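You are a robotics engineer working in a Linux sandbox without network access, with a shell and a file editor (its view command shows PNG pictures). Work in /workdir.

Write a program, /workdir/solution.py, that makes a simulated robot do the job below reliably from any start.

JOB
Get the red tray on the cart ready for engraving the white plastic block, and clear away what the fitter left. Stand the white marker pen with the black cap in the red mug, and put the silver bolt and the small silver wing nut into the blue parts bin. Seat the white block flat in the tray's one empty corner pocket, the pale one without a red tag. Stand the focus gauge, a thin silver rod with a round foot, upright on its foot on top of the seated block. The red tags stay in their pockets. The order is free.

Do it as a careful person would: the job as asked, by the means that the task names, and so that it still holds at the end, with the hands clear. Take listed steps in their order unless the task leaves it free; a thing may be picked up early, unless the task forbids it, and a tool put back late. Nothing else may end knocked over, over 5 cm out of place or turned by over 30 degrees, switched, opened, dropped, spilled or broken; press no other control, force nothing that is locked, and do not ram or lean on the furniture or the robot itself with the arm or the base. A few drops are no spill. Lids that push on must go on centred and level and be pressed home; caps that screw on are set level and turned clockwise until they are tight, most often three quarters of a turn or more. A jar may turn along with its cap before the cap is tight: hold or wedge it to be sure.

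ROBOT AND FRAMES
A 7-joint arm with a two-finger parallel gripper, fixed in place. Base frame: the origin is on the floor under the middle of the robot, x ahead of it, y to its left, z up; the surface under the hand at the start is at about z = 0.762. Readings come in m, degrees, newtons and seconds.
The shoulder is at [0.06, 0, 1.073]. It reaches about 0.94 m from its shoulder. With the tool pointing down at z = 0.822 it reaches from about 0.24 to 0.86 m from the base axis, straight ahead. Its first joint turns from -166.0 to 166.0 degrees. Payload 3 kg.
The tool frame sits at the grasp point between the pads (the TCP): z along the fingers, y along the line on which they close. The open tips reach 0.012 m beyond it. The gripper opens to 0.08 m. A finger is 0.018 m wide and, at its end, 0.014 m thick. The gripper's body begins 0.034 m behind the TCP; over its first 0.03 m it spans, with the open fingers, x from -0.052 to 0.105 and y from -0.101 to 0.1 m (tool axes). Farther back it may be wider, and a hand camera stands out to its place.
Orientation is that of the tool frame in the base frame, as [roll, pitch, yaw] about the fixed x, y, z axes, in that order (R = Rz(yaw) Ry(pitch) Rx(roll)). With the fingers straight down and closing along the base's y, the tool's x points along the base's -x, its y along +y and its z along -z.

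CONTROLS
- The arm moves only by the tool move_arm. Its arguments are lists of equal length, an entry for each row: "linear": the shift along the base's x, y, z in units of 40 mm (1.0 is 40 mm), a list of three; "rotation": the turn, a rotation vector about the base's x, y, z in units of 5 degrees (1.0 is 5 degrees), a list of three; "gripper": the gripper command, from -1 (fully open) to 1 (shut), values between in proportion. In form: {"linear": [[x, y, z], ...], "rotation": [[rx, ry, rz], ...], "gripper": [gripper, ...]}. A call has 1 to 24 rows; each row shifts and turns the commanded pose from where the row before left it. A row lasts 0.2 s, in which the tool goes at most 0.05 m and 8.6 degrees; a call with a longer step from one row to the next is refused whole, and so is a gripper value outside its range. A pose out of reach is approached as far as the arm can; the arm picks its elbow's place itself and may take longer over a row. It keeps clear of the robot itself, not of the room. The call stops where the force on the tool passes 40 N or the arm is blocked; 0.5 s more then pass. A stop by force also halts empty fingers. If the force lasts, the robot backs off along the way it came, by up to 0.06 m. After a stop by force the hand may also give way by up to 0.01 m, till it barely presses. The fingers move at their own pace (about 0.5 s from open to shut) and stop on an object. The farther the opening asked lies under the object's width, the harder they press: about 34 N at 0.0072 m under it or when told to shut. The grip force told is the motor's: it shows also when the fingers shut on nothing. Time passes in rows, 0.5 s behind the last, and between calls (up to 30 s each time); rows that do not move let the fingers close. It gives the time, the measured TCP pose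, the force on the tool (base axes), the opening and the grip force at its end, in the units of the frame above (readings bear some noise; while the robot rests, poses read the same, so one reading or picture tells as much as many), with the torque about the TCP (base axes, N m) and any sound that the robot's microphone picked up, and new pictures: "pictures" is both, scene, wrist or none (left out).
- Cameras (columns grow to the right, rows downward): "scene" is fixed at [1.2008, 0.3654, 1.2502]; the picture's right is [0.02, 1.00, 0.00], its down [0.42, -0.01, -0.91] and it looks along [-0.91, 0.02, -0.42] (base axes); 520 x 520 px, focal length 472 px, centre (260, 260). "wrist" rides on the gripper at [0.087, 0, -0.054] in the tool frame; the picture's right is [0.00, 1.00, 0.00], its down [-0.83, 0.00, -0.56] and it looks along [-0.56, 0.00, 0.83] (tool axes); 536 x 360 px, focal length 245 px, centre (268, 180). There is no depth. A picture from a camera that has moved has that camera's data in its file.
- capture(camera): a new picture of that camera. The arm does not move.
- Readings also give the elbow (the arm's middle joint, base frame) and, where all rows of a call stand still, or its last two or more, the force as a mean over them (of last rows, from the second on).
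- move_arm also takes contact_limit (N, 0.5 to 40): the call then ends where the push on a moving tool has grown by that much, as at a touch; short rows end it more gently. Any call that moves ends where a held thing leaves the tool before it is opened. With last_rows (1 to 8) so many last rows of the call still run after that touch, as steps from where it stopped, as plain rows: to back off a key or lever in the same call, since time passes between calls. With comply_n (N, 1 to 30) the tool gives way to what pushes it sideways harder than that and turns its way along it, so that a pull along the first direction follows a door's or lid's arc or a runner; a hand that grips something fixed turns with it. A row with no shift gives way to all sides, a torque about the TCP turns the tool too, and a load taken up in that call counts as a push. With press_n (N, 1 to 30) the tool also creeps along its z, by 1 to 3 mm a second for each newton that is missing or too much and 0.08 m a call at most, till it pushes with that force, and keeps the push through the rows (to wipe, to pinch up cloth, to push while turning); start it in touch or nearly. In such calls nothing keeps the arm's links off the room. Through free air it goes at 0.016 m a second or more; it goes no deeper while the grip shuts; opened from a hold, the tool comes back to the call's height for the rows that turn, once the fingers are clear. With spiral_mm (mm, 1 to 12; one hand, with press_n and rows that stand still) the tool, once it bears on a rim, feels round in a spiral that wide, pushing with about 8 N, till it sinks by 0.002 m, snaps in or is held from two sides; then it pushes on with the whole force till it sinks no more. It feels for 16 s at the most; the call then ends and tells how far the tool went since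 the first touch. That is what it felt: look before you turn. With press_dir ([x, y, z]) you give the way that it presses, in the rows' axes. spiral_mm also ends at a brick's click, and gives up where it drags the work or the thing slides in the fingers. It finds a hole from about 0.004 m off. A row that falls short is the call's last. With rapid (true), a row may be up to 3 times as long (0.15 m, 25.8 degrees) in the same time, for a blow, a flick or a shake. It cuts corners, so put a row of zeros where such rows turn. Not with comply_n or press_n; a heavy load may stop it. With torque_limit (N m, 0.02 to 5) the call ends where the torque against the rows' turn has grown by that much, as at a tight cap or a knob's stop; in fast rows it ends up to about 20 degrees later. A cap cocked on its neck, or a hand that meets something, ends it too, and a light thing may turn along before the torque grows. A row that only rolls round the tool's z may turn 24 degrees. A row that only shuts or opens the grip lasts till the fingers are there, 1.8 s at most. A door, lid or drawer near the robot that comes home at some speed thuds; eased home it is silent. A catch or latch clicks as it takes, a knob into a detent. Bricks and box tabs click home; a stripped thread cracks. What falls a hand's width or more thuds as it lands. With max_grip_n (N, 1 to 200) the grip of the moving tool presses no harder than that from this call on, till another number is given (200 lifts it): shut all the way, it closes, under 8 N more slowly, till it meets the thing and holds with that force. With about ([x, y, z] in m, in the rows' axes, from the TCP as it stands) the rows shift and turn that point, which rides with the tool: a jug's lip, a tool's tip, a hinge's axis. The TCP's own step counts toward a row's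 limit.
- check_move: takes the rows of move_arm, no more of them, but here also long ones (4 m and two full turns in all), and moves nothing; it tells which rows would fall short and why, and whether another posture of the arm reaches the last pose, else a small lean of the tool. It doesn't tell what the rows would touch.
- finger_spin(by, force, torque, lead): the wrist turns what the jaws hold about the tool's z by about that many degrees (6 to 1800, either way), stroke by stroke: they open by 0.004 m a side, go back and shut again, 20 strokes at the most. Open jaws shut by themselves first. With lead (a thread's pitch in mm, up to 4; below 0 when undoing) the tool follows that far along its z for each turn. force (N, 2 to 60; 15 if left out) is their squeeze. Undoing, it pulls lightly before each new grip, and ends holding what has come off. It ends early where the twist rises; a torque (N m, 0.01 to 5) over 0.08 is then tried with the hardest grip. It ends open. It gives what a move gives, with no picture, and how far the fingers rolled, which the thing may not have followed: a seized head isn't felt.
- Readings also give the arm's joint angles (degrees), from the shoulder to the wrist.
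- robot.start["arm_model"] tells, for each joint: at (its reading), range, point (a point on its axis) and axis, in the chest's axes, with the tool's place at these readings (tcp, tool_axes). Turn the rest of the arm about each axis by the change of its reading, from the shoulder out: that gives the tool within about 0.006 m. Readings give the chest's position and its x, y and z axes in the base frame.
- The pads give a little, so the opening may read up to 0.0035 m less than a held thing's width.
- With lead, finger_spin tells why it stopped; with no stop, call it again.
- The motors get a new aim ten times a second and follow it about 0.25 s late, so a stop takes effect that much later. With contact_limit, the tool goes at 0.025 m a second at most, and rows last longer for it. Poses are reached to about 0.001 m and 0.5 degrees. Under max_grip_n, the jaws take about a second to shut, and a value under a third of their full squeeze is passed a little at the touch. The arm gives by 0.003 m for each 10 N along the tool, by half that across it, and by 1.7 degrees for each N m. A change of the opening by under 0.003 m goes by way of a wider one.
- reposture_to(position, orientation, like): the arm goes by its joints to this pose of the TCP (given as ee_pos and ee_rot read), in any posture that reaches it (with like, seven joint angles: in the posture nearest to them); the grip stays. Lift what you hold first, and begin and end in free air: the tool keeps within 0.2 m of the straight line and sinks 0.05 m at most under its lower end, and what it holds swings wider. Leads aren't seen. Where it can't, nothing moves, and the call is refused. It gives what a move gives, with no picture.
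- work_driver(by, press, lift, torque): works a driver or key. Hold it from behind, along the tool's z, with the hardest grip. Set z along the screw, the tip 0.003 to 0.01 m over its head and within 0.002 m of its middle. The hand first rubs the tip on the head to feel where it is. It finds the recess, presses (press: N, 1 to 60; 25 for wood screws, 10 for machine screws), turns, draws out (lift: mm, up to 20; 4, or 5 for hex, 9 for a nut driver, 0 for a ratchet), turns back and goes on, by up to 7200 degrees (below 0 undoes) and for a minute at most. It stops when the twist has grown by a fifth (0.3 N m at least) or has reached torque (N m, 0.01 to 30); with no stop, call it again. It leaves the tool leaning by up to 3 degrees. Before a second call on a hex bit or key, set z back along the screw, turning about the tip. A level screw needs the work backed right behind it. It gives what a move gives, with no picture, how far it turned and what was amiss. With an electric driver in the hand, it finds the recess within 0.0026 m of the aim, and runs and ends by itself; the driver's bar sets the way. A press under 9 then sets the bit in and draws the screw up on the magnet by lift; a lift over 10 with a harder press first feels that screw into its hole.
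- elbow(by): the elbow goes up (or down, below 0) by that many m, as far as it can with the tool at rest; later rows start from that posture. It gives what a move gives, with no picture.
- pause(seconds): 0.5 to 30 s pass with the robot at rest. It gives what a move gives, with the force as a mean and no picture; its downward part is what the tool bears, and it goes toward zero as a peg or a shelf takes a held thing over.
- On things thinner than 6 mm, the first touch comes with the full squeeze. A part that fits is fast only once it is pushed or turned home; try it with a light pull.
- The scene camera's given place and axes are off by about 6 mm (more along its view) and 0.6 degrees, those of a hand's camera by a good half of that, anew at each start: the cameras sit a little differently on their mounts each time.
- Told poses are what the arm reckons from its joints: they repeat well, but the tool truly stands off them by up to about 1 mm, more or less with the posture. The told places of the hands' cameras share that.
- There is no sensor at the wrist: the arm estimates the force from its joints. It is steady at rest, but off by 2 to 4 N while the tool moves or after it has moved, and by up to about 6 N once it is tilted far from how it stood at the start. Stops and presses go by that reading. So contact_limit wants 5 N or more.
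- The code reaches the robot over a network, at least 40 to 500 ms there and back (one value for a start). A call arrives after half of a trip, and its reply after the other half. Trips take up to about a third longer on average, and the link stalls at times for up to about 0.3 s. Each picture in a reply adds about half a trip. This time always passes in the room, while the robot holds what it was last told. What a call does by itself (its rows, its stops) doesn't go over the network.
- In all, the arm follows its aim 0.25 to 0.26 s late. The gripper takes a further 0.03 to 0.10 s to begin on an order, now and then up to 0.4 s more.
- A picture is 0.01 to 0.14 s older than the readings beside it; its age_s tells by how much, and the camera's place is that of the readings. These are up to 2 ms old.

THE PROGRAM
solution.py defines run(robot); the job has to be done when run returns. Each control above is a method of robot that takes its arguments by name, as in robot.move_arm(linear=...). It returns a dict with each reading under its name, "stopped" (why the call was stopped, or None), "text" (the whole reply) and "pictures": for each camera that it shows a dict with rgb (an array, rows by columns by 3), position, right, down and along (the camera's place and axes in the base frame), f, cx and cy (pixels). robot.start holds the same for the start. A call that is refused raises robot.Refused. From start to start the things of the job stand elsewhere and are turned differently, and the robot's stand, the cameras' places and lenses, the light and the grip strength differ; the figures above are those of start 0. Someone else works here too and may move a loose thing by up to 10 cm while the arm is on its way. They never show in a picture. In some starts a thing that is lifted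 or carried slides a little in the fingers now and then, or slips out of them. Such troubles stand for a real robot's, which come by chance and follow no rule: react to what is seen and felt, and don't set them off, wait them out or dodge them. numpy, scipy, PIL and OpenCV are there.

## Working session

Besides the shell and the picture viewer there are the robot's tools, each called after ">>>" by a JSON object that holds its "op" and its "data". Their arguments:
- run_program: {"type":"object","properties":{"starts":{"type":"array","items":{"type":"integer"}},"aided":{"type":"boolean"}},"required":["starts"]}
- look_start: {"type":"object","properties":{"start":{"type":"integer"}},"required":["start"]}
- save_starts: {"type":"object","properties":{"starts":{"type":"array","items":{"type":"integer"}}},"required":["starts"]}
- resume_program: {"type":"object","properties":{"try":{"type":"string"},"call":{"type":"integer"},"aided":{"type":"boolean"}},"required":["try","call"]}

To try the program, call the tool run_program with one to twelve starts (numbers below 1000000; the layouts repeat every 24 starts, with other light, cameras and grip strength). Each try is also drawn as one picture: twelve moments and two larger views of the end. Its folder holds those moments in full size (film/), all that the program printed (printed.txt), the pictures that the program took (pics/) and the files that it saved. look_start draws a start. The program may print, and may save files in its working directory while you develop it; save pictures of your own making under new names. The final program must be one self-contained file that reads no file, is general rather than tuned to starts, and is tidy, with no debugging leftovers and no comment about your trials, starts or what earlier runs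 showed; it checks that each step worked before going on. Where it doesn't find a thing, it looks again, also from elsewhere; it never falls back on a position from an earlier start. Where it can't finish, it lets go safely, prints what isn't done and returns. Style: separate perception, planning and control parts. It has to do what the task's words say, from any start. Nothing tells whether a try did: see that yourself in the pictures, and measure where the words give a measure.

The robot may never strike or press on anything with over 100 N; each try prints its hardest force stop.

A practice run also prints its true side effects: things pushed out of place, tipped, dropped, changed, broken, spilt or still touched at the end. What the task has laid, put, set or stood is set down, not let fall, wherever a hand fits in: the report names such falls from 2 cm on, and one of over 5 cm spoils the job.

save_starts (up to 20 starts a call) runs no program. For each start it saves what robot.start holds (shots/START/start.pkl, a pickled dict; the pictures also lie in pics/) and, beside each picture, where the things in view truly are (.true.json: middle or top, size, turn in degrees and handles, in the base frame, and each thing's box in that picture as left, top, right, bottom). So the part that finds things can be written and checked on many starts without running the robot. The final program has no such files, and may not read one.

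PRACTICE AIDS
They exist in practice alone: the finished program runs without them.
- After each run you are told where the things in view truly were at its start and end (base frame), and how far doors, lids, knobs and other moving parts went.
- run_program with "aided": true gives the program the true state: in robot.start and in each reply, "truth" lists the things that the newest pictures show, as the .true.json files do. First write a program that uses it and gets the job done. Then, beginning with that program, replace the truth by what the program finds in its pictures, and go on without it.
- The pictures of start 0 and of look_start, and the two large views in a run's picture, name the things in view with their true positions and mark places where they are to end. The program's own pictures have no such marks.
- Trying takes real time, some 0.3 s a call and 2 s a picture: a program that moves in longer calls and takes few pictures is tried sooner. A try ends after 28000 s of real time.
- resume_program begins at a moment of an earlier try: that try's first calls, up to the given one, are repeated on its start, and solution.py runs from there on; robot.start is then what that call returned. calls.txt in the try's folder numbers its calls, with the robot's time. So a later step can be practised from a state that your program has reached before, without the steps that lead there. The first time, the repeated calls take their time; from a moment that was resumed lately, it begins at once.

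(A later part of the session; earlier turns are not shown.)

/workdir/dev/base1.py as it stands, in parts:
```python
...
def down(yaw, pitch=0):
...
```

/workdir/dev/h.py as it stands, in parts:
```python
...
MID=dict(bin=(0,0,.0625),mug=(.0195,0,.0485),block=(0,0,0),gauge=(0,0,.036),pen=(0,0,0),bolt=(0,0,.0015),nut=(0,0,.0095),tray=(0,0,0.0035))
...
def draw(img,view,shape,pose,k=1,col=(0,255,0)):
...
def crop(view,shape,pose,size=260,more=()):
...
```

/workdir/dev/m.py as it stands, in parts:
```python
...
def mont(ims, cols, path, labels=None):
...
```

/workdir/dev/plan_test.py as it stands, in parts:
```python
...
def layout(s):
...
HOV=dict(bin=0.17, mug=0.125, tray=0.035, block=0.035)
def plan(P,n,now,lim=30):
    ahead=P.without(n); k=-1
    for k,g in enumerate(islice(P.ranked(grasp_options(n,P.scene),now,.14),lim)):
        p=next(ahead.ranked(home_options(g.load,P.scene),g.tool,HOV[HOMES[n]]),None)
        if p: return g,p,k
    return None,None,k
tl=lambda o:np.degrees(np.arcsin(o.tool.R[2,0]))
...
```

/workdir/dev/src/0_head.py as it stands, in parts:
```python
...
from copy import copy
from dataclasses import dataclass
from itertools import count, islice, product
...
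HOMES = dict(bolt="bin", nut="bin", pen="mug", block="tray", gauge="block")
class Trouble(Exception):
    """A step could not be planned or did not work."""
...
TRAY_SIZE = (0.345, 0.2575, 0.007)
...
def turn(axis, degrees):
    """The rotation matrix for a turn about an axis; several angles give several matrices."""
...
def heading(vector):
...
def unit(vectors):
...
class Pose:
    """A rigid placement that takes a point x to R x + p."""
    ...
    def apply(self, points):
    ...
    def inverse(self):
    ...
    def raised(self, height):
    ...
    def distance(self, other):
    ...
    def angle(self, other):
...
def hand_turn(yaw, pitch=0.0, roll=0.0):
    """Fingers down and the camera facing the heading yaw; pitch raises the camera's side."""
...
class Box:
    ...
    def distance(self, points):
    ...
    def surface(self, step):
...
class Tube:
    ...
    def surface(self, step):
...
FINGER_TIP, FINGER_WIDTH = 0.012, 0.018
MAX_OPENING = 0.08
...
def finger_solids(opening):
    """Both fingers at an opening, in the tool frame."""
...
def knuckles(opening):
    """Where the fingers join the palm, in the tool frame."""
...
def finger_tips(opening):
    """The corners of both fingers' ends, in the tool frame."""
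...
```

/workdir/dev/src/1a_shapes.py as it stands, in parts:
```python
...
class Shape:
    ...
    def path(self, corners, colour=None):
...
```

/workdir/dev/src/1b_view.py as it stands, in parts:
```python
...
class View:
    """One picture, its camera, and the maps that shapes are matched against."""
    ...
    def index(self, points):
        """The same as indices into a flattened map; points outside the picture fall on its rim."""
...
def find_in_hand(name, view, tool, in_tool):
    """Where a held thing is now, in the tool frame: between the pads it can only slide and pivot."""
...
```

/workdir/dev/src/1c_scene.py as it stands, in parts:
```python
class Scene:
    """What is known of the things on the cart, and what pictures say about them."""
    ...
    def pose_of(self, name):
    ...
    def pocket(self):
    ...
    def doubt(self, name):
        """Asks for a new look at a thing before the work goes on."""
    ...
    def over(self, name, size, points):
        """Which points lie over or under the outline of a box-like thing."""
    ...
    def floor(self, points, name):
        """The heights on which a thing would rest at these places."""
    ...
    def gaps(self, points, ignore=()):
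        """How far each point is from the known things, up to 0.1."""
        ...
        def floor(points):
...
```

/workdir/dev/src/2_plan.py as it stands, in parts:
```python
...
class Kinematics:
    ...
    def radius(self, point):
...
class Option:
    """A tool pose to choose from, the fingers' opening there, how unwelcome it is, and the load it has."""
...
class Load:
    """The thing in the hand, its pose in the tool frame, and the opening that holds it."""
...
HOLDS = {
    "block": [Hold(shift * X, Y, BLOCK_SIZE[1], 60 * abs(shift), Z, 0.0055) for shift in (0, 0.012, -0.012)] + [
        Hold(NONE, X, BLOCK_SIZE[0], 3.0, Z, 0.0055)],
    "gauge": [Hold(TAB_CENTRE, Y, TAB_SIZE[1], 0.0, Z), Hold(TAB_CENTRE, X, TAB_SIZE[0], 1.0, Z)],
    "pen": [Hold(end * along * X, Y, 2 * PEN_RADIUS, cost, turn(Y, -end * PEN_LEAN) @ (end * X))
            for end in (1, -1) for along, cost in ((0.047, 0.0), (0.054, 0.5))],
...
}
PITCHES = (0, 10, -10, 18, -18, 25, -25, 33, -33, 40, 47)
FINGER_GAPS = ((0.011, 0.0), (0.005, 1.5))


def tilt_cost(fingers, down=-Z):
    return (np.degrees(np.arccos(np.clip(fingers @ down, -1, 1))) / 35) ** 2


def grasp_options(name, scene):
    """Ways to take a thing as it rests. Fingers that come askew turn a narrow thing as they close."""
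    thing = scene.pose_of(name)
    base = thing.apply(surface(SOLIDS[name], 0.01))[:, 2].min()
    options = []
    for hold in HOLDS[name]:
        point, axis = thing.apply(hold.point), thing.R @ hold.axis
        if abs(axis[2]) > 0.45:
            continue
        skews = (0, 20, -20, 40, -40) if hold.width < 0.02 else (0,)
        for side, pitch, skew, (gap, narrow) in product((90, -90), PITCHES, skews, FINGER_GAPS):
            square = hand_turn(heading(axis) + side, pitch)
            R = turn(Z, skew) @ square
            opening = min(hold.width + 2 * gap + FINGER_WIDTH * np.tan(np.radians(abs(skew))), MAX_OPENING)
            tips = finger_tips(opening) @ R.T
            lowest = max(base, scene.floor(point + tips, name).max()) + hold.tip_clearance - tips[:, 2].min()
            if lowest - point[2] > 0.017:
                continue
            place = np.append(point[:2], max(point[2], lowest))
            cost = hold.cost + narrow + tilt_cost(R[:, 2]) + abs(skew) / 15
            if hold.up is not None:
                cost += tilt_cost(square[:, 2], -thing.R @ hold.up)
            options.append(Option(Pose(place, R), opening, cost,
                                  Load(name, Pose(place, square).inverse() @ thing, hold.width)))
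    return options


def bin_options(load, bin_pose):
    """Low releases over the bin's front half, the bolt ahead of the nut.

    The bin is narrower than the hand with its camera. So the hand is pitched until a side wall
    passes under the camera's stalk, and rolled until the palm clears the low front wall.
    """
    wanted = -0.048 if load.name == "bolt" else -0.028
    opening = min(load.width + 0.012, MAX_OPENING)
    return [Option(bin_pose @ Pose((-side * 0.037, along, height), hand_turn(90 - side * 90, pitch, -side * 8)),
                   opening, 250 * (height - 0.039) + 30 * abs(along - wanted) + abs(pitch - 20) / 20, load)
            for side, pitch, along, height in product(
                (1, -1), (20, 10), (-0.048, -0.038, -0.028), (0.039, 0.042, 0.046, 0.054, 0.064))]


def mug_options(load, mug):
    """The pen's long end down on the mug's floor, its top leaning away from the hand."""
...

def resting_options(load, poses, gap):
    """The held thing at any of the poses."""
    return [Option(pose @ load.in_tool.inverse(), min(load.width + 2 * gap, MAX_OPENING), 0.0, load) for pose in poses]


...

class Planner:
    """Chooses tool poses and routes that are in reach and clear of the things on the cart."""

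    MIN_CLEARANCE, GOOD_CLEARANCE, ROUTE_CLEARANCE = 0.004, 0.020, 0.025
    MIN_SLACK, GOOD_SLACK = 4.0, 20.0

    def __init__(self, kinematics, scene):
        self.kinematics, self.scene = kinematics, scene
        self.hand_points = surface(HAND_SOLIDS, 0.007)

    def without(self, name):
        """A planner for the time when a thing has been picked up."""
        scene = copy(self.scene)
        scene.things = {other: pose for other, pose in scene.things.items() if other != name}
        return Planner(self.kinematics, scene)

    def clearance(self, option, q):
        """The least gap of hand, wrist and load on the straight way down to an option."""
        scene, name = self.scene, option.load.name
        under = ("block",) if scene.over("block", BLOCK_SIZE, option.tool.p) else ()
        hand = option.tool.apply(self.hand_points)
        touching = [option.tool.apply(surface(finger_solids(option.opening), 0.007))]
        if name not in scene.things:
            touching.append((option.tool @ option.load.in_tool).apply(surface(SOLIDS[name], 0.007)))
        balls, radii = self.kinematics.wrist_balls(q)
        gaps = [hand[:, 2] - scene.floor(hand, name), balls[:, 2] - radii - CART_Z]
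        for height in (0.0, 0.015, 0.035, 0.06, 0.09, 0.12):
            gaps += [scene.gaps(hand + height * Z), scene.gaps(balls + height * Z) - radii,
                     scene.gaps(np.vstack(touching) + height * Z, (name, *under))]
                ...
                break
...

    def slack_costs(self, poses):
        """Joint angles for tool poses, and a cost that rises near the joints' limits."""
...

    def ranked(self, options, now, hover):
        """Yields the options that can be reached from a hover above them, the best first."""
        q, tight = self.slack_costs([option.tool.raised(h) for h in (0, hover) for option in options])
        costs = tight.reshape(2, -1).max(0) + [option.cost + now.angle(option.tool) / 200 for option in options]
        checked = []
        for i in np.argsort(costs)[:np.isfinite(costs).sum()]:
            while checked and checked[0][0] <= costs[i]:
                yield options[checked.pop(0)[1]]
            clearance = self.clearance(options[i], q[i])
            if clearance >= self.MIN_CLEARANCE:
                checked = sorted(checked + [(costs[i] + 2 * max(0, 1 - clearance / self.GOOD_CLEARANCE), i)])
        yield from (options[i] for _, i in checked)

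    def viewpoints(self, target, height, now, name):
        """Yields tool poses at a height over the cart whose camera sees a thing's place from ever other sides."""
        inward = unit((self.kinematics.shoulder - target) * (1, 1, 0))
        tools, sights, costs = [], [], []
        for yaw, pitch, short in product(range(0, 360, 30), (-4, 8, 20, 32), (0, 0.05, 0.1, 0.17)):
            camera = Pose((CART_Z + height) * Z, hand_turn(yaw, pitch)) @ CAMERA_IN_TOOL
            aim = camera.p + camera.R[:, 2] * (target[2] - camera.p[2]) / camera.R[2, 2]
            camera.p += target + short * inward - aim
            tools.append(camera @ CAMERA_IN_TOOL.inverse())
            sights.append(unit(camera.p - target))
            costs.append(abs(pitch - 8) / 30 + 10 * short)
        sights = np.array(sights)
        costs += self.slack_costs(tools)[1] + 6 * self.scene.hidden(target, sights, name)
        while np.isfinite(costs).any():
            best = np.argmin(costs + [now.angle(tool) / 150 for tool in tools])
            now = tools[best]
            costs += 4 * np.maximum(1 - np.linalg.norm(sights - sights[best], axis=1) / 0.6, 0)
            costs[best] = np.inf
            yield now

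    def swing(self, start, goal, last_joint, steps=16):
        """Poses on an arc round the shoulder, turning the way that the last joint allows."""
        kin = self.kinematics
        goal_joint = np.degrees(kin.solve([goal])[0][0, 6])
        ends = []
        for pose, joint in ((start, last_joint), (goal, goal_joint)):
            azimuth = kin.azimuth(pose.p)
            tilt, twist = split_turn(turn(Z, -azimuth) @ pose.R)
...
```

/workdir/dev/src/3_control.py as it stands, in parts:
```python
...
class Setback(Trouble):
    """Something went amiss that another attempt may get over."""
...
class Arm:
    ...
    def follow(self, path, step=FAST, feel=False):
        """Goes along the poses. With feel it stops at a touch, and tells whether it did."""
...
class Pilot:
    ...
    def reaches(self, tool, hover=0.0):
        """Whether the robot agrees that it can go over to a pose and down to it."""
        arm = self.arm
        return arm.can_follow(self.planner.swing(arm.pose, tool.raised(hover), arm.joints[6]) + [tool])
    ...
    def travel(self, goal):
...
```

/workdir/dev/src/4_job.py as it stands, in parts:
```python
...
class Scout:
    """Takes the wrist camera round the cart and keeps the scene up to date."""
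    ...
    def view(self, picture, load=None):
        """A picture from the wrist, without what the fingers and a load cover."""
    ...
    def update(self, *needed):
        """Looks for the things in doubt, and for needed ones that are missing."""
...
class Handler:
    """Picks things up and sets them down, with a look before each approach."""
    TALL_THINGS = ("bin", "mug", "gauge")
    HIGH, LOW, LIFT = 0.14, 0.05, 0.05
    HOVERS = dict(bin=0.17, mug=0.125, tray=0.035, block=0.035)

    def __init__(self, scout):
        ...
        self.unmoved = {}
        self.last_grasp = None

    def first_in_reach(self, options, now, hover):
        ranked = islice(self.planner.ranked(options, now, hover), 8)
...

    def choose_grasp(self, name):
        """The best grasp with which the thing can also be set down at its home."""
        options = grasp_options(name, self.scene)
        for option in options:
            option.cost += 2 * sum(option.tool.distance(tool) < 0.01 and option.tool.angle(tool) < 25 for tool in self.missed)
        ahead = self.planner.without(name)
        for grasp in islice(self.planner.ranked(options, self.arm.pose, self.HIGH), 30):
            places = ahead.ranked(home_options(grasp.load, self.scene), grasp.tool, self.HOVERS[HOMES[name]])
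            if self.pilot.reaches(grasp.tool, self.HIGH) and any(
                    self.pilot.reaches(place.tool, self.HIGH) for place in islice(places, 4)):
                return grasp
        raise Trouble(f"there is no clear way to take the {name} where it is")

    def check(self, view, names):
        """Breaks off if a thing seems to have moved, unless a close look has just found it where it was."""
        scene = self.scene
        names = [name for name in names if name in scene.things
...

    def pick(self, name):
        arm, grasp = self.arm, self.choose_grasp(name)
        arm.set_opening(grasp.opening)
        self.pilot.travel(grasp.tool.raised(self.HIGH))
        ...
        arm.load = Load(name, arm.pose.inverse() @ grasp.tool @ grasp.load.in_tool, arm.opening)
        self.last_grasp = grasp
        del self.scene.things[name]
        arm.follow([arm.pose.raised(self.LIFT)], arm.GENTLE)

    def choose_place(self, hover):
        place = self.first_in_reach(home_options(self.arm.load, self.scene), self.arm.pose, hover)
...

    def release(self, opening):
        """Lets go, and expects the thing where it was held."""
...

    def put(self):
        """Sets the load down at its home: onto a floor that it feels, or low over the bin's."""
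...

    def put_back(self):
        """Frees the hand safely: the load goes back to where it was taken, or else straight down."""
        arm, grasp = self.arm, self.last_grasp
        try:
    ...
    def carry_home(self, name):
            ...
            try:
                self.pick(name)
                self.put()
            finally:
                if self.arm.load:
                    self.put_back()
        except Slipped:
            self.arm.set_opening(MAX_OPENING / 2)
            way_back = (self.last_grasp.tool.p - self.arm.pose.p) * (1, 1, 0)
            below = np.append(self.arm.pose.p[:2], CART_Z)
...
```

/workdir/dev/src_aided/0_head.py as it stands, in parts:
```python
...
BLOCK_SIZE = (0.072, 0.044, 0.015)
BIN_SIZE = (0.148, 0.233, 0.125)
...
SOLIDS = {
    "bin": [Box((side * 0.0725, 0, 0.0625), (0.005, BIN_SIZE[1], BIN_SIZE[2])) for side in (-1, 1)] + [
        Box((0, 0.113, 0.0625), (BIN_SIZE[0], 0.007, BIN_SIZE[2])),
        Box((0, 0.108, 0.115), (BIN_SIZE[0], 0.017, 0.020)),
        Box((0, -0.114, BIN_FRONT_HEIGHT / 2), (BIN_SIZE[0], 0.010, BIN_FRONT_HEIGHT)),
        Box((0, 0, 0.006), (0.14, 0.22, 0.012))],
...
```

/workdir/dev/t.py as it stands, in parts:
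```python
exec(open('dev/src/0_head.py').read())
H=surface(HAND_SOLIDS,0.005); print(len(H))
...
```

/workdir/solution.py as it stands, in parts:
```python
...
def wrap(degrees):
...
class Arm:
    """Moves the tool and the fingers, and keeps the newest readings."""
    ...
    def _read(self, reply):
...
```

```bash
cd /workdir/dev; cat > drop_test.py <<'E'
from plan_test import *
rng=np.random.default_rng(1)
for n,ri in eval(sys.argv[1]):
    res=[]; t0=time.time()
    for s in list(range(24))*2:
        d,S,P=layout(s); now=Pose(d['ee_pos'],hand_turn(0))
        for m in HOMES:
            if m==n: break
            if m=='block': S.things[m]=S.pocket.raised(.0075)
            else: del S.things[m]
        a=S.things.pop(n).p; b=S.pocket.p if n in('block','gauge') else S.things[HOMES[n]].p
        while 1:
            p=a+(b-a)*rng.random()+rng.normal(0,.02,3); p[2]=S.floor(p[None],n)[0]
            pose=Pose(p,turn(Z,rng.random()*360))@RESTS[n][ri]
            if S.gaps(pose.apply(surface(SOLIDS[n],.005))).min()>0.001 and not S.over('bin',BIN_SIZE,p) and not S.over('block',BLOCK_SIZE,p) and np.hypot(*(p-S.things['mug'].p)[:2])>.04: break
        S.things[n]=pose
        g,pl,k=plan(P,n,now)
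        near=min((S.gaps(pose.p[None],[o for o in S.things if o!=m])[0],m) for m in S.things if m!=n)
        res.append(g is not None)
        if not g: print('  ',n,s,'k',k,near[1],round(near[0],3),'r',round(P.kinematics.radius(p),2))
        elif n=='gauge': print(f'[{k} {tl(g):.0f}>{tl(pl):.0f}]',end='')
    print(n,ri,np.mean(res).round(2),round((time.time()-t0)/len(res),1),flush=True)
E
export OMP_NUM_THREADS=1 OPENBLAS_NUM_THREADS=1; python drop_test.py "[('gauge',1),('pen',0),('block',0),('bolt',1)]" > o0.txt 2>&1 & python drop_test.py "[('nut',0),('nut',1),('nut',2),('bolt',0)]" > o1.txt 2>&1; wait; cat o0.txt o1.txt
```

```text
[0 33>-65][0 33>-65][1 33>-65][0 -25>73][0 -25>73][0 -18>80][0 -18>80]   gauge 7 k 29 block 0.084 r 0.56
[0 40>-58][0 -25>73][0 33>-65][0 33>-65][0 40>-58][1 33>-65][0 -18>80][0 -25>73][2 33>-65][0 47>-51][0 33>-65][0 33>-65][0 33>-65][0 -18>80]   gauge 22 k 7 block 0.022 r 0.6
[0 33>-65][0 33>-65][0 33>-65][0 -25>73][2 33>-65][0 33>-65][0 40>-58][0 40>-58][0 33>-65][0 33>-65][0 33>-65][0 33>-65][0 -18>80][0 33>-65][0 33>-65][0 33>-65][0 33>-65][0 33>-65][0 33>-65][0 -25>73][0 -18>80][0 40>-58]   gauge 21 k 20 block 0.07 r 0.54
[0 33>-65][0 33>-65]gauge 1 0.94 0.2
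pen 0 1.0 0.6
block 0 1.0 0.1
   bolt 6 k -1 bin 0.014 r 0.56
bolt 1 0.98 1.5
   nut 23 k -1 bin 0.025 r 0.58
nut 0 0.98 0.4
   nut 22 k -1 bin 0.026 r 0.6
nut 1 0.98 0.4
   nut 1 k -1 bin 0.076 r 0.55
   nut 3 k -1 block 0.023 r 0.54
   nut 5 k -1 bin 0.016 r 0.51
nut 2 0.94 0.4
   bolt 22 k -1 bin 0.031 r 0.67
   bolt 3 k -1 bin 0.012 r 0.54
   bolt 22 k -1 bin 0.03 r 0.59
bolt 0 0.94 1.5
```

```bash
cd /workdir/dev; python - <<'E'
s=open('src/2_plan.py').read()
a=s.index('PITCHES = '); b=s.index('def bin_options')
s=s[:a]+'''PITCHES = (0, 10, -10, 18, -18, 25, -25, 33, -33, 40, 47)
MAX_TILT = 62.0


def tilt(fingers, down=-Z):
    return np.degrees(np.arccos(np.clip(fingers @ down, -1, 1)))


def grasp_options(name, scene, homeward):
    """Ways to take a thing as it rests; if homeward, only such as let it be turned for its home.

    Fingers that come askew turn a narrow thing into line as they close.
    """
    thing = scene.pose_of(name)
    base = thing.apply(surface(SOLIDS[name], 0.01))[:, 2].min()
    options = []
    for hold, side, pitch in product(HOLDS[name], (90, -90), PITCHES):
        point, axis = thing.apply(hold.point), thing.R @ hold.axis
        square = hand_turn(heading(axis) + side, pitch)
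        later = tilt(square[:, 2], -thing.R @ hold.up) if homeward and hold.up is not None else 0
        if abs(axis[2]) > 0.45 or later > MAX_TILT:
            continue
        for skew in (0, 15, -15, 30, -30, 45, -45) if hold.width < 0.02 else (0, 10, -10):
            R = turn(Z, skew) @ square
            opening = min(hold.width + 0.022 + FINGER_WIDTH * np.tan(np.radians(abs(skew))), MAX_OPENING)
            tips = finger_tips(opening) @ R.T
            lowest = max(base, scene.floor(point + tips, name).max()) + hold.tip_clearance - tips[:, 2].min()
            if lowest - point[2] < 0.017 and (skew == 0 or opening < MAX_OPENING):
                place = np.append(point[:2], max(point[2], lowest))
                cost = hold.cost + (pitch / 35) ** 2 + (later / 35) ** 2 + abs(skew) / (15 if hold.width < 0.02 else 6)
                load = Load(name, Pose(place, square).inverse() @ thing, hold.width)
                options.append(Option(Pose(place, R), opening, cost, load))
    return options


'''+s[b:]
a=s.index('def resting_options'); b=s.index('class Planner')
s=s[:a]+'''def resting_options(load, poses):
    """The held thing at any of the poses."""
    opening = min(load.width + (0.024 if load.name == "gauge" else 0.012), MAX_OPENING)
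    return [Option(pose @ load.in_tool.inverse(), opening, 0.0, load) for pose in poses]


@dataclass
class Errand:
    """A thing to be carried to its home, or else to a spot on the tray where it is easier to take."""
    name: str
    spot: Pose = None

    HOVERS = dict(bin=0.17, mug=0.125, tray=0.035, block=0.035)

    @property
    def target(self):
        return "tray" if self.spot else HOMES[self.name]

    @property
    def hover(self):
        return self.HOVERS[self.target]

    def places(self, load, scene):
        """Ways to set the held thing down."""
        target, up = scene.pose_of(self.target), BLOCK_SIZE[2] / 2 * Z
        if self.spot:
            return resting_options(load, [self.spot])
        if self.name == "block":
            return resting_options(load, [scene.pocket @ Pose(up, turn(Z, yaw)) for yaw in (0, 180)])
        if self.name == "gauge":
            return resting_options(load, [Pose(target.p + up, turn(Z, yaw)) for yaw in range(0, 360, 15)])
        return mug_options(load, target) if self.name == "pen" else bin_options(load, target)


'''+s[b:]
a=s.index('    def without'); b=s.index('    def clearance')
s=s[:a]+'''    def supposing(self, name, pose):
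        """A planner for the time when a thing is at another pose, or with None in the hand."""
        scene = copy(self.scene)
        scene.things = {other: place for other, place in {**scene.things, name: pose}.items() if place}
        return Planner(self.kinematics, scene)

'''+s[b:]
a=s.index('    def ranked'); b=s.index('    def viewpoints')
s=s[:a]+'''    def ranked(self, options, now, hover):
        """Yields the options that can be reached from a hover above them with their full costs, the best first."""
        q, tight = self.slack_costs([option.tool.raised(h) for h in (0, hover) for option in options])
        costs = tight.reshape(2, -1).max(0) + [option.cost + now.angle(option.tool) / 200 for option in options]
        checked = []
        for i in np.argsort(costs)[:np.isfinite(costs).sum()]:
            while checked and checked[0].cost <= costs[i]:
                yield checked.pop(0)
            clearance = self.clearance(options[i], q[i])
            if clearance >= self.MIN_CLEARANCE:
                checked.append(replace(options[i], cost=costs[i] + 2 * max(0, 1 - clearance / self.GOOD_CLEARANCE)))
                checked.sort(key=lambda option: option.cost)
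        yield from checked

    def carries(self, errand, now, missed=()):
        """A few grasps for an errand, each with the way to set the thing down, the best pair first."""
        options = grasp_options(errand.name, self.scene, homeward=not errand.spot)
        for option in options:
            option.cost += 2 * sum(option.tool.distance(tool) < 0.01 and option.tool.angle(tool) < 25 for tool in missed)
        carrying, pairs = self.supposing(errand.name, None), []
        for grasp in islice(self.ranked(options, now, self.GRASP_HOVER) if options else (), 30):
            place = next(carrying.ranked(errand.places(grasp.load, self.scene), grasp.tool, errand.hover), None)
            pairs += [(grasp, place)] if place else []
            if len(pairs) == 6:
                break
        return sorted(pairs, key=lambda pair: pair[0].cost + pair[1].cost)

    def errands(self, name, now):
        """Yields the errand straight home, and then detours by spots from which a way leads home."""
        yield Errand(name)
        thing, tray, detours = self.scene.pose_of(name), self.scene.pose_of("tray"), []
        height = TRAY_SIZE[2] + thing.p[2] - thing.apply(surface(SOLIDS[name], 0.01))[:, 2].min()
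        for x, yaw in product((0.0, -0.6), range(0, 360, 30)):
            spot = Pose(tray.apply((x * self.scene.corner[0], 0.6 * self.scene.corner[1], height)), turn(Z, yaw) @ thing.R)
            pairs = self.supposing(name, spot).carries(Errand(name), now)
            if pairs and spot.distance(thing) > 0.03:
                detours.append((pairs[0][0].cost + pairs[0][1].cost, Errand(name, spot)))
        yield from (errand for _, errand in sorted(detours, key=lambda detour: detour[0])[:8])

'''+s[b:]
s=s.replace('''    MIN_SLACK, GOOD_SLACK = 4.0, 20.0
''','''    MIN_SLACK, GOOD_SLACK = 4.0, 20.0
    GRASP_HOVER = 0.14
''')
open('src/2_plan.py','w').write(s)
s=open('src/0_head.py').read()
s=s.replace('import dataclass','import dataclass, replace')
open('src/0_head.py','w').write(s)

s=open('src/4_job.py').read()
a=s.index('    def first_in_reach'); b=s.index('    def check(self')
s=s[:a]+'''    def choose_grasp(self, name):
        """An errand that gets the thing nearer its home, and the grasp for it."""
        for errand in self.planner.errands(name, self.arm.pose):
            for grasp, place in self.planner.carries(errand, self.arm.pose, self.missed):
                if self.pilot.reaches(grasp.tool, self.HIGH) and self.pilot.reaches(place.tool, self.HIGH):
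                    return errand, grasp
        raise Trouble(f"there is no clear way to take the {name} where it is")

    def choose_place(self, errand):
        ranked = self.planner.ranked(errand.places(self.arm.load, self.scene), self.arm.pose, errand.hover)
        for place in islice(ranked, 8):
            if self.pilot.reaches(place.tool, self.HIGH):
                return place
        raise Trouble(f"there is no clear way to set the {errand.name} down")

'''+s[b:]
s=s.replace('''    HIGH, LOW, LIFT = 0.14, 0.05, 0.05
    HOVERS = dict(bin=0.17, mug=0.125, tray=0.035, block=0.035)
''','''    HIGH, LOW, LIFT = Planner.GRASP_HOVER, 0.05, 0.05
''')
s=s.replace('''    def pick(self, name):
        arm, grasp = self.arm, self.choose_grasp(name)
''','''    def pick(self, grasp):
        arm, name = self.arm, grasp.load.name
''')
a=s.index('    def choose_place(self, hover)'); b=s.index('    def release')
s=s[:a]+'''    def approach(self, errand):
        """Brings the load over its place, and checks there both the place and how the load sits in the hand."""
        arm, load = self.arm, self.arm.load
        above = self.choose_place(errand).tool.raised(errand.hover)
        if errand.target == "mug":
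            above.p -= 0.06 * unit(above.R[:, 2] * (1, 1, 0))
        self.pilot.travel(above)
        picture = arm.picture("wrist")
        if errand.target != "bin":
            load.in_tool = find_in_hand(load.name, self.scout.view(picture), arm.pose, load.in_tool)
        self.check(self.scout.view(picture, load), {errand.target, *self.TALL_THINGS})
        place = self.choose_place(errand)
        if arm.pose.angle(place.tool) > 10:
            self.pilot.travel(place.tool.raised(errand.hover))
        arm.follow([place.tool.raised(errand.hover)], arm.GENTLE)
        return place

'''+s[b:]
a=s.index('    def put(self)'); b=s.index('    def put_back')
s=s[:a]+'''    def put(self, errand):
        """Sets the load down: onto a floor that it feels, or low over the bin's."""
        arm = self.arm
        for _ in range(4):
            try:
                place = self.approach(errand)
                if not arm.follow([place.tool.raised(0.015)], arm.SLOW, feel=True):
                    arm.follow([place.tool.raised(0 if errand.target == "bin" else -0.005)], arm.CREEP, feel=True)
                if arm.pose.p[2] - place.tool.p[2] < 0.01:
                    return self.release(place.opening)
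                self.scene.doubt(errand.target)
                print(f"the {errand.name} met something on its way down")
            except Slipped:
                raise
            except Setback as setback:
                print(setback)
            self.scout.update(errand.target)
        raise Setback(f"the {errand.name} could not be set down")

'''+s[b:]
s=s.replace('''        try:
            try:
                self.pick(name)
                self.put()
''','''        errand, grasp = self.choose_grasp(name)
        try:
            try:
                self.pick(grasp)
                self.put(errand)
''').replace('self.put_back()','self.put_back(grasp)').replace('def put_back(self):','def put_back(self, grasp):').replace('arm, grasp = self.arm, self.last_grasp','arm = self.arm').replace('self.last_grasp.tool','grasp.tool').replace('        self.last_grasp = None\n','').replace('        self.last_grasp = grasp\n','')
open('src/4_job.py','w').write(s)

s=open('plan_test.py').read()
a=s.index('def plan('); b=s.index('tl=')
s=s[:a]+'''def plan(P,n,now):
    for k,e in enumerate(P.errands(n,now)):
        c=P.carries(e,now)
        if c: return (*c[0],k)
    return None,None,-1
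'''+s[b:]
open('plan_test.py','w').write(s)
E
export OMP_NUM_THREADS=1 OPENBLAS_NUM_THREADS=1; python drop_test.py "[('gauge',1),('nut',2)]" > o0.txt 2>&1 & python plan_test.py 1 > o1.txt 2>&1; wait; cat o0.txt o1.txt
```

```text
[0 40>-58][0 40>-58][0 40>-58][0 40>-58][0 40>-58][0 40>-58][0 40>-58][1 -10>-10][0 40>-58][0 40>-58][0 40>-58][0 40>-58][0 40>-58][0 40>-58][0 47>-51][0 40>-58][0 40>-58][0 47>-51][0 40>-58][1 0>0][0 40>-58][0 40>-58][1 0>0][0 40>-58][0 40>-58][0 40>-58][0 40>-58][1 0>-0][0 40>-58][0 40>-58][0 40>-58][0 40>-58][0 40>-58][0 40>-58][0 40>-58][0 40>-58][0 40>-58][1 -18>-18][0 40>-58][0 40>-58][0 40>-58][0 40>-58][0 40>-58][1 18>18][0 40>-58][1 0>-0][0 40>-58][0 40>-58]gauge 1 1.0 1.0
   nut 7 k -1 bin 0.03 r 0.51
   nut 17 k -1 bin 0.017 r 0.59
nut 2 0.96 3.2
 1 | bolt k0 w9 o31 x-9 t10>20 z0.800 | nut k0 w37 o59 x0 t-18>20 z0.800 | pen k0 w18 o40 x47 t33>-39 z0.885 | block k0 w44 o66 x0 t0>0 z0.784 | gauge k0 w7 o29 x-6 t10>10 z0.842 6.5s
 3 | bolt k0 w9 o31 x-9 t10>20 z0.800 | nut k0 w37 o59 x-0 t-10>20 z0.800 | pen k0 w18 o40 x47 t33>-39 z0.885 | block k0 w44 o66 x0 t0>0 z0.784 | gauge k0 w7 o29 x-6 t0>0 z0.842 6.9s
 5 | bolt k0 w9 o31 x-9 t10>20 z0.800 | nut k0 w37 o59 x-0 t-10>20 z0.800 | pen k0 w18 o40 x-47 t33>-39 z0.885 | block k0 w44 o66 x0 t-10>-10 z0.785 | gauge k0 w7 o29 x-5 t0>0 z0.842 6.9s
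 7 | bolt k0 w9 o31 x-9 t10>20 z0.800 | nut k0 w37 o59 x-0 t-10>20 z0.800 | pen k0 w18 o40 x47 t33>-39 z0.885 | block k0 w44 o66 x-0 t10>10 z0.785 | gauge k0 w7 o29 x-6 t10>10 z0.842 6.8s
 9 | bolt k0 w9 o31 x3 t18>20 z0.800 | nut k0 w37 o59 x-0 t-10>20 z0.800 | pen k0 w18 o40 x-47 t33>-39 z0.885 | block k0 w72 o80 x-0 t18>18 z0.786 | gauge k0 w7 o29 x-6 t0>0 z0.842 5.5s
11 | bolt k0 w9 o31 x-9 t10>20 z0.800 | nut k0 w37 o59 x0 t-18>20 z0.800 | pen k0 w18 o40 x47 t33>-39 z0.885 | block k0 w44 o66 x-0 t10>10 z0.785 | gauge k0 w7 o39 x-6 t18>18 z0.842 7.6s
13 | bolt k0 w9 o31 x-9 t10>20 z0.800 | nut k0 w37 o59 x0 t0>20 z0.800 | pen k0 w18 o40 x-47 t33>-39 z0.885 | block k0 w44 o66 x0 t10>10 z0.785 | gauge k0 w7 o29 x-6 t0>0 z0.842 7.2s
15 | bolt k0 w9 o31 x-9 t10>20 z0.800 | nut k0 w37 o59 x-0 t-10>20 z0.800 | pen k0 w18 o40 x47 t33>-39 z0.885 | block k0 w44 o66 x0 t0>0 z0.784 | gauge k0 w7 o29 x-6 t0>0 z0.842 6.6s
17 | bolt k0 w9 o31 x-9 t10>20 z0.800 | nut k0 w37 o59 x0 t-18>20 z0.800 | pen k0 w18 o40 x-47 t33>-39 z0.885 | block k0 w44 o66 x-12 t-18>-18 z0.786 | gauge k0 w7 o29 x-6 t0>0 z0.842 7.0s
19 | bolt k0 w9 o31 x-9 t10>20 z0.800 | nut k0 w37 o59 x0 t0>20 z0.800 | pen k0 w18 o40 x-47 t33>-39 z0.885 | block k0 w44 o66 x-0 t10>10 z0.785 | gauge k0 w7 o29 x-5 t0>0 z0.842 7.4s
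21 | bolt k0 w9 o31 x-9 t10>20 z0.800 | nut k0 w37 o59 x0 t0>20 z0.800 | pen k0 w18 o40 x-47 t33>-39 z0.885 | block k0 w44 o66 x0 t0>0 z0.784 | gauge k0 w7 o29 x-6 t0>0 z0.842 7.0s
23 | bolt k0 w57 o79 x-1 t-10>20 z0.800 | nut k0 w37 o59 x-0 t-25>20 z0.800 | pen k0 w18 o40 x-47 t33>-39 z0.885 | block k0 w44 o66 x0 t0>0 z0.784 | gauge k0 w7 o29 x-6 t0>0 z0.842 5.1s
```

```bash
cd /workdir/dev; cat > wrap.py <<'E'


# ---- dev logging ----
import pickle as _pk, time as _t
_N={'marker pen':'pen','red mug':'mug','bolt':'bolt','parts bin':'bin','wing nut':'nut','white plastic block':'block','focus gauge':'gauge','red tray corner pocket':'pocket'}
_MID=dict(bin=(0,0,.0625),mug=(.0195,0,.0485),block=(0,0,0),gauge=(0,0,.036),pen=(0,0,0),bolt=(0,0,.0015),nut=(0,0,.0095))
_L=dict(pics=[],events=[]); _T={}; _V=[]
_P=lambda p:(p.p.copy(),p.R.copy())
def _err(n,pose):
    if n not in _T: return '?'
    return f"{np.linalg.norm(pose.apply(_MID[n])-_T[n]['centre'])*1000:.0f}"
def _ev(kind,scene,**k): _L['events'].append(dict(kind=kind,things={n:_P(p) for n,p in scene.things.items()},corner=scene.corner,truth=dict(_T),**k))
def _picture(s,camera):
    s._read(s.robot.pause(seconds=0.5)); r=s.robot.capture(camera=camera)
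    _T.update({_N[x['name']]:x for x in r.get('truth',[]) if x['name'] in _N})
    return r['pictures'][camera]
Arm.picture=_picture
_view=Scout.view
def _v(s,picture,load=None):
    v=_view(s,picture,load); v.idx=len(_L['pics'])
    _L['pics'].append(dict(picture=picture,tool=_P(s.arm.pose),opening=s.arm.opening,load=load and (load.name,_P(load.in_tool),load.width))); _L['mount']=_P(s.mount)
    return v
Scout.view=_v
_bs=Scene.best_sighting
def _b(s,name,views,centre,radius):
    f=_bs(s,name,views,centre,radius)
    _ev('inspect',s,name=name,idx=[v.idx for v in views],centre=centre,result=f and (_P(f.pose),f.score))
    print(f"<{name} {f.score:.2f} e{_err(name,f.pose)}"+(f" t{np.degrees(np.arccos(np.clip(f.pose.R[2,2],-1,1))):.0f}" if f.pose.R[2,2]<.995 else '')+'>' if f else f'<{name} none>',end='')
    return f
Scene.best_sighting=_b
_sm=Scene.seems_moved
def _s(s,name,view):
    m=_sm(s,name,view); _ev('confirm',s,name=name,idx=[view.idx],result=m)
    if m: print(f'[doubt {name} e{_err(name,s.things[name])}]',end='')
    return m
Scene.seems_moved=_s
_fh=find_in_hand
def find_in_hand(name,view,tool,in_tool):
    r=_fh(name,view,tool,in_tool); _L['events'].append(dict(kind='hand',name=name,idx=[view.idx],prior=_P(in_tool),result=_P(r),truth=dict(_T)))
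    print(f'(hand {name} d{r.distance(in_tool)*1000:.1f} a{r.angle(in_tool):.1f} e{_err(name,tool@in_tool)}>{_err(name,tool@r)})',end='')
    return r
_nt=Scene.note_tray
def _n(s,views,tray):
    m=_nt(s,views,tray); _ev('tray',s,name='tray',idx=[v.idx for v in views])
    if 'pocket' in _T: print('pocket',((s.pocket.p-_T['pocket']['top'])*1000).round(1),end=' ')
    return m
Scene.note_tray=_n
_pick=Handler.pick
def _p(s,g):
    print(f"\nPICK {g.load.name} w{g.load.width*1000:.0f} p{np.degrees(np.arcsin(g.tool.R[2,0])):.0f}",end=' '); return _pick(s,g)
Handler.pick=_p
_rp=Arm.reposture
def _r(s,*a): print('REPOSTURE',end=' '); return _rp(s,*a)
Arm.reposture=_r
_run=run
def run(robot):
    try: _run(robot)
    finally: _pk.dump(_L,open('log.pkl','wb')); print('pics',len(_L['pics']),'cpu',round(_t.process_time()))
E
cat > build.sh <<'E'
cd /workdir/dev
cat src/*.py > final.py
if [ "$1" = final ]; then cp final.py ../solution.py; else cat final.py wrap.py $1 > ../solution.py; fi
cd ..; python -c "import solution; print('ok', len(open('solution.py').readlines()))"; python -m pyflakes dev/final.py 2>/dev/null
E
sh build.sh
```

```text
ok 1623
```

>>> {"op": "run_program", "data": {"starts": [0,9], "aided": true}}

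```text
start 0: the program ran to its end; ended at 1384 s after 1138 calls; force stops 0; side effects: none; picture: runs/010_start0/film.png
truly, at the start (base frame, m): marker pen middle [0.367, 0.562, 0.778], turned -45.0 degrees; red mug middle [0.016, 0.56, 0.811], turned 24.0 degrees; bolt middle [0.621, 0.566, 0.778], turned -45.0 degrees; parts bin middle [0.446, 0.1, 0.824], turned 33.0 degrees; wing nut middle [0.486, 0.705, 0.779], turned -45.0 degrees; white plastic block middle [0.361, 0.298, 0.769], turned 43.0 degrees; red tray corner pocket top [0.54, 0.445, 0.766], turned -42.0 degrees; focus gauge middle [0.213, 0.308, 0.798], turned -21.0 degrees; nut middle [0.455, 0.17, 0.77], turned 171.0 degrees; nut middle [0.431, 0.153, 0.77], turned 132.0 degrees; nut middle [0.405, 0.135, 0.77], turned 143.0 degrees; nut middle [0.421, 0.111, 0.77], turned 138.0 degrees; nut middle [0.382, 0.118, 0.77], turned 154.0 degrees; red tag blank middle [0.478, 0.499, 0.768], turned -42.0 degrees; nut middle [0.395, 0.092, 0.77], turned 171.0 degrees; red tag blank middle [0.576, 0.486, 0.768], turned -42.0 degrees
truly, at the end (base frame, m): marker pen middle [-0.009, 0.562, 0.832], turned -48.0 degrees; red mug middle [0.016, 0.56, 0.811], turned 24.0 degrees; bolt middle [0.491, 0.089, 0.775], turned 76.0 degrees; parts bin middle [0.446, 0.1, 0.824], turned 33.0 degrees; wing nut middle [0.42, 0.041, 0.776], turned -79.0 degrees; white plastic block middle [0.541, 0.443, 0.773], turned 138.0 degrees; red tray corner pocket top [0.54, 0.445, 0.766], turned -41.0 degrees; focus gauge middle [0.542, 0.444, 0.817], turned -15.0 degrees; nut middle [0.421, 0.111, 0.77], turned 138.0 degrees; nut middle [0.395, 0.092, 0.77], turned 171.0 degrees; nut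 middle [0.431, 0.153, 0.77], turned 132.0 degrees; nut middle [0.455, 0.17, 0.77], turned 171.0 degrees; nut middle [0.405, 0.135, 0.77], turned 143.0 degrees; nut middle [0.382, 0.118, 0.77], turned 154.0 degrees; nut middle [0.411, 0.181, 0.77], turned 137.0 degrees; nut middle [0.438, 0.199, 0.77], turned 125.0 degrees
pocket [ 0.9 -0.2 -0.1] <bin 0.79 e2><mug 0.32 e3><block 0.75 e1><pen 0.68 e3><gauge 0.50 e1><bolt 0.46 e2><nut 0.39 e2>
PICK bolt w9 p10 <bolt 0.21 e10><bolt 0.28 e148><bolt 0.32 e45><bolt 0.25 e135 t90><bolt 0.17 e91><bolt 0.18 e252><bolt 0.20 e383><bolt 0.16 e324><bolt 0.29 e368><bolt 0.05 e449><bolt 0.20 e314><bolt 0.25 e554><bolt 0.15 e497 t90><bolt 0.23 e440><bolt 0.21 e434><bolt 0.31 e567><bolt 0.15 e524 t90><bolt 0.27 e447><bolt 0.28 e478><bolt 0.22 e568><bolt 0.14 e726><bolt 0.09 e872><bolt 0.20 e812>the bolt was not found

PICK nut w37 p-10 <nut 0.44 e1>
PICK pen w18 p33 (hand pen d1.8 a2.2 e3>2)<pen 0.66 e3 t90>
PICK block w72 p0 the block slipped out of the fingers
<block 0.77 e1><gauge 0.51 e1>
PICK block w44 p0 (hand block d7.1 a1.6 e6>2)<block 0.83 e1>
PICK gauge w7 p0 [doubt bin e2]the bin may have been moved
<bin 0.72 e4>
PICK gauge w7 p0 (hand gauge d2.3 a3.7 e2>2)<gauge 0.38 e1><bolt 0.21 e372><bolt 0.28 e476><bolt 0.36 e429>
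PICK bolt w9 p10 [doubt bolt e429]the bolt may have been moved
<bolt 0.19 e501><bolt 0.37 e504><bolt 0.18 e387><bolt 0.29 e381><bolt 0.26 e477><bolt 0.37 e505><bolt 0.19 e456><bolt 0.20 e312><bolt 0.24 e658><bolt 0.19 e601><bolt 0.19 e535><bolt 0.19 e308><bolt 0.22 e268><bolt 0.40 e1><bolt 0.36 e1>All done.
pics 195 cpu 107

start 9: the program ran to its end; ended at 801 s after 572 calls; force stops 0; side effects: bolt was let fall 2 cm into its place; picture: runs/010_start9/film.png
truly, at the start (base frame, m): marker pen middle [0.527, -0.403, 0.778], turned -135.0 degrees; red mug middle [0.485, -0.083, 0.811], turned -42.0 degrees; bolt middle [0.531, -0.656, 0.778], turned -135.0 degrees; parts bin middle [0.094, -0.647, 0.824], turned 138.0 degrees; wing nut middle [0.67, -0.521, 0.779], turned -135.0 degrees; white plastic block middle [0.218, -0.513, 0.769], turned 110.0 degrees; red tray corner pocket top [0.41, -0.575, 0.766], turned -131.0 degrees; focus gauge middle [0.289, -0.278, 0.798], turned 102.0 degrees
truly, at the end (base frame, m): marker pen middle [0.458, -0.066, 0.833], turned 162.0 degrees; red mug middle [0.485, -0.083, 0.811], turned -42.0 degrees; parts bin middle [0.094, -0.647, 0.824], turned 138.0 degrees; white plastic block middle [0.409, -0.575, 0.773], turned 48.0 degrees; red tray corner pocket top [0.41, -0.575, 0.766], turned -131.0 degrees; focus gauge middle [0.401, -0.571, 0.817], turned -150.0 degrees; red tag blank middle [0.452, -0.611, 0.768], turned -132.0 degrees; red tag blank middle [0.464, -0.513, 0.768], turned -131.0 degrees; red tag blank middle [0.505, -0.55, 0.768], turned -131.0 degrees; red tag blank middle [0.509, -0.663, 0.768], turned -131.0 degrees; red tag blank middle [0.563, -0.601, 0.768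], turned -131.0 degrees; red tray middle [0.562, -0.544, 0.765], turned -131.0 degrees; red tag blank middle [0.519, -0.452, 0.768], turned -131.0 degrees; red tag blank middle [0.56, -0.488, 0.768], turned -131.0 degrees; red tag blank middle [0.55, -0.699, 0.768], turned -131.0 degrees; red tag blank middle [0.618, -0.539, 0.768], turned -131.0 degrees
pocket [-0.8  0.6  0. ] <bin 0.74 e4><mug 0.34 e1><block 0.80 e1><pen 0.70 e0><gauge 0.57 e1><bolt 0.47 e1><nut 0.40 e1>
PICK bolt w9 p-10 <bolt 0.36 e121 t90><bolt 0.38 e1>
PICK nut w37 p-10 <nut 0.34 e2 t114>
PICK pen w18 p33 (hand pen d0.6 a0.5 e3>3)<pen 0.59 e4 t90>
PICK block w72 p18 the block slipped out of the fingers
<block 0.67 e1><gauge 0.55 e1>
PICK block w72 p10 (hand block d0.9 a0.9 e1>1)<block 0.83 e1>
PICK gauge w7 p0 (hand gauge d9.0 a23.2 e1>12)<gauge 0.34 e8 t98><gauge 0.31 e9 t98><gauge 0.21 e65 t98><gauge 0.34 e9 t98>
PICK gauge w12 p40 (hand gauge d10.0 a8.3 e10>6)[doubt mug e1]the mug may have been moved
<mug 0.22 e2>(hand gauge d14.0 a3.1 e6>17)<gauge 0.36 e0>All done.
pics 93 cpu 60
```

```bash
cd /workdir/dev; export OMP_NUM_THREADS=1 OPENBLAS_NUM_THREADS=1; cat > ev.py <<'E'
from h import *
class Log:
    def __init__(s,r):
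        s.r=r if '/' in r else '/workdir/runs/'+r; d=pickle.load(open(s.r+'/log.pkl','rb')); s.pics,s.events=d['pics'],d['events']; s.mount=Pose(*d['mount']); s.name=s.r.split('/')[-1]
    def view(s,i):
        e=s.pics[i]; tool=Pose(*e['tool']); c=[tool.apply(b.surface(1)) for b in finger_solids(e['opening'])+knuckles(e['opening'])]
        if e['load']: c+=[(tool@Pose(*e['load'][1])).apply(b.surface(.01)) for b in SOLIDS[e['load'][0]]]
        v=View(e['picture'],s.mount,c); v.tool=tool; return v
    def views(s,e): return [s.view(i) for i in e['idx']]
    def scene(s,e):
        S=Scene(); S.things={n:Pose(*p) for n,p in e['things'].items()}; S.corner=e['corner']; return S
def logs(pat='0[1-9]*'): return [r for r in sorted(glob.glob('/workdir/runs/'+pat)) if os.path.exists(r+'/log.pkl')]
def terr(n,pose,e): return np.linalg.norm(pose.apply(MID[n])-e['truth'][n]['centre'])*1000 if n in e['truth'] else -1
if __name__=='__main__':
    L=Log(sys.argv[1])
    if len(sys.argv)==2: print(' '.join(f"{i}:{e['kind'][:4]}-{e['name']}" for i,e in enumerate(L.events) if e['kind']!='confirm' or e['result'])); sys.exit()
    ims=[];lab=[]
    for a in sys.argv[2].split(','):
        e=L.events[int(a)]; n=e['name']
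        for v in L.views(e):
            P=v.tool@Pose(*e['result']) if e['kind']=='hand' else Pose(*e['result'][0]) if e['kind']=='inspect' else Pose(*e['things'][n])
            if len(sys.argv)>3: ims.append(draw(v.rgb.copy(),v,SHAPES[n],P))
            else: ims.append(crop(v,SHAPES[n],P,300))
            lab.append(f"{a} {e['kind']} {n}")
    mont(ims,3 if len(sys.argv)>3 else 6,'/workdir/dev/a.png',lab)
E
python ev.py 010_start9; python ev.py 010_start0 | cut -c1-600
```

```text
0:tray-tray 1:insp-bin 2:insp-mug 3:insp-block 4:insp-pen 5:insp-gauge 6:insp-bolt 7:insp-nut 16:insp-bolt 17:insp-bolt 26:insp-nut 32:hand-pen 36:insp-pen 42:insp-block 43:insp-gauge 49:hand-block 54:insp-block 59:hand-gauge 63:insp-gauge 64:insp-gauge 65:insp-gauge 66:insp-gauge 71:hand-gauge 74:conf-mug 75:insp-mug 76:hand-gauge 79:insp-gauge
0:tray-tray 1:insp-bin 2:insp-mug 3:insp-block 4:insp-pen 5:insp-gauge 6:insp-bolt 7:insp-nut 16:insp-bolt 17:insp-bolt 18:insp-bolt 19:insp-bolt 20:insp-bolt 21:insp-bolt 22:insp-bolt 23:insp-bolt 24:insp-bolt 25:insp-bolt 26:insp-bolt 27:insp-bolt 28:insp-bolt 29:insp-bolt 30:insp-bolt 31:insp-bolt 32:insp-bolt 33:insp-bolt 34:insp-bolt 35:insp-bolt 36:insp-bolt 37:insp-bolt 38:insp-bolt 47:insp-nut 53:hand-pen 57:insp-pen 63:insp-block 64:insp-gauge 70:hand-block 75:insp-block 77:conf-bin 79:insp-bin 83:hand-gauge 87:insp-gauge 88:insp-bolt 89:insp-bolt 90:insp-bolt 95:conf-bolt 96:insp-bol
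```

```bash
cd /workdir/dev; export OMP_NUM_THREADS=1 OPENBLAS_NUM_THREADS=1; python ev.py 010_start9 16,17,63,64,79,59,71,76; cp a.png b.png; python ev.py 010_start0 16,18,90,97,47,70,83,77,87
```

```text
(no output)
```

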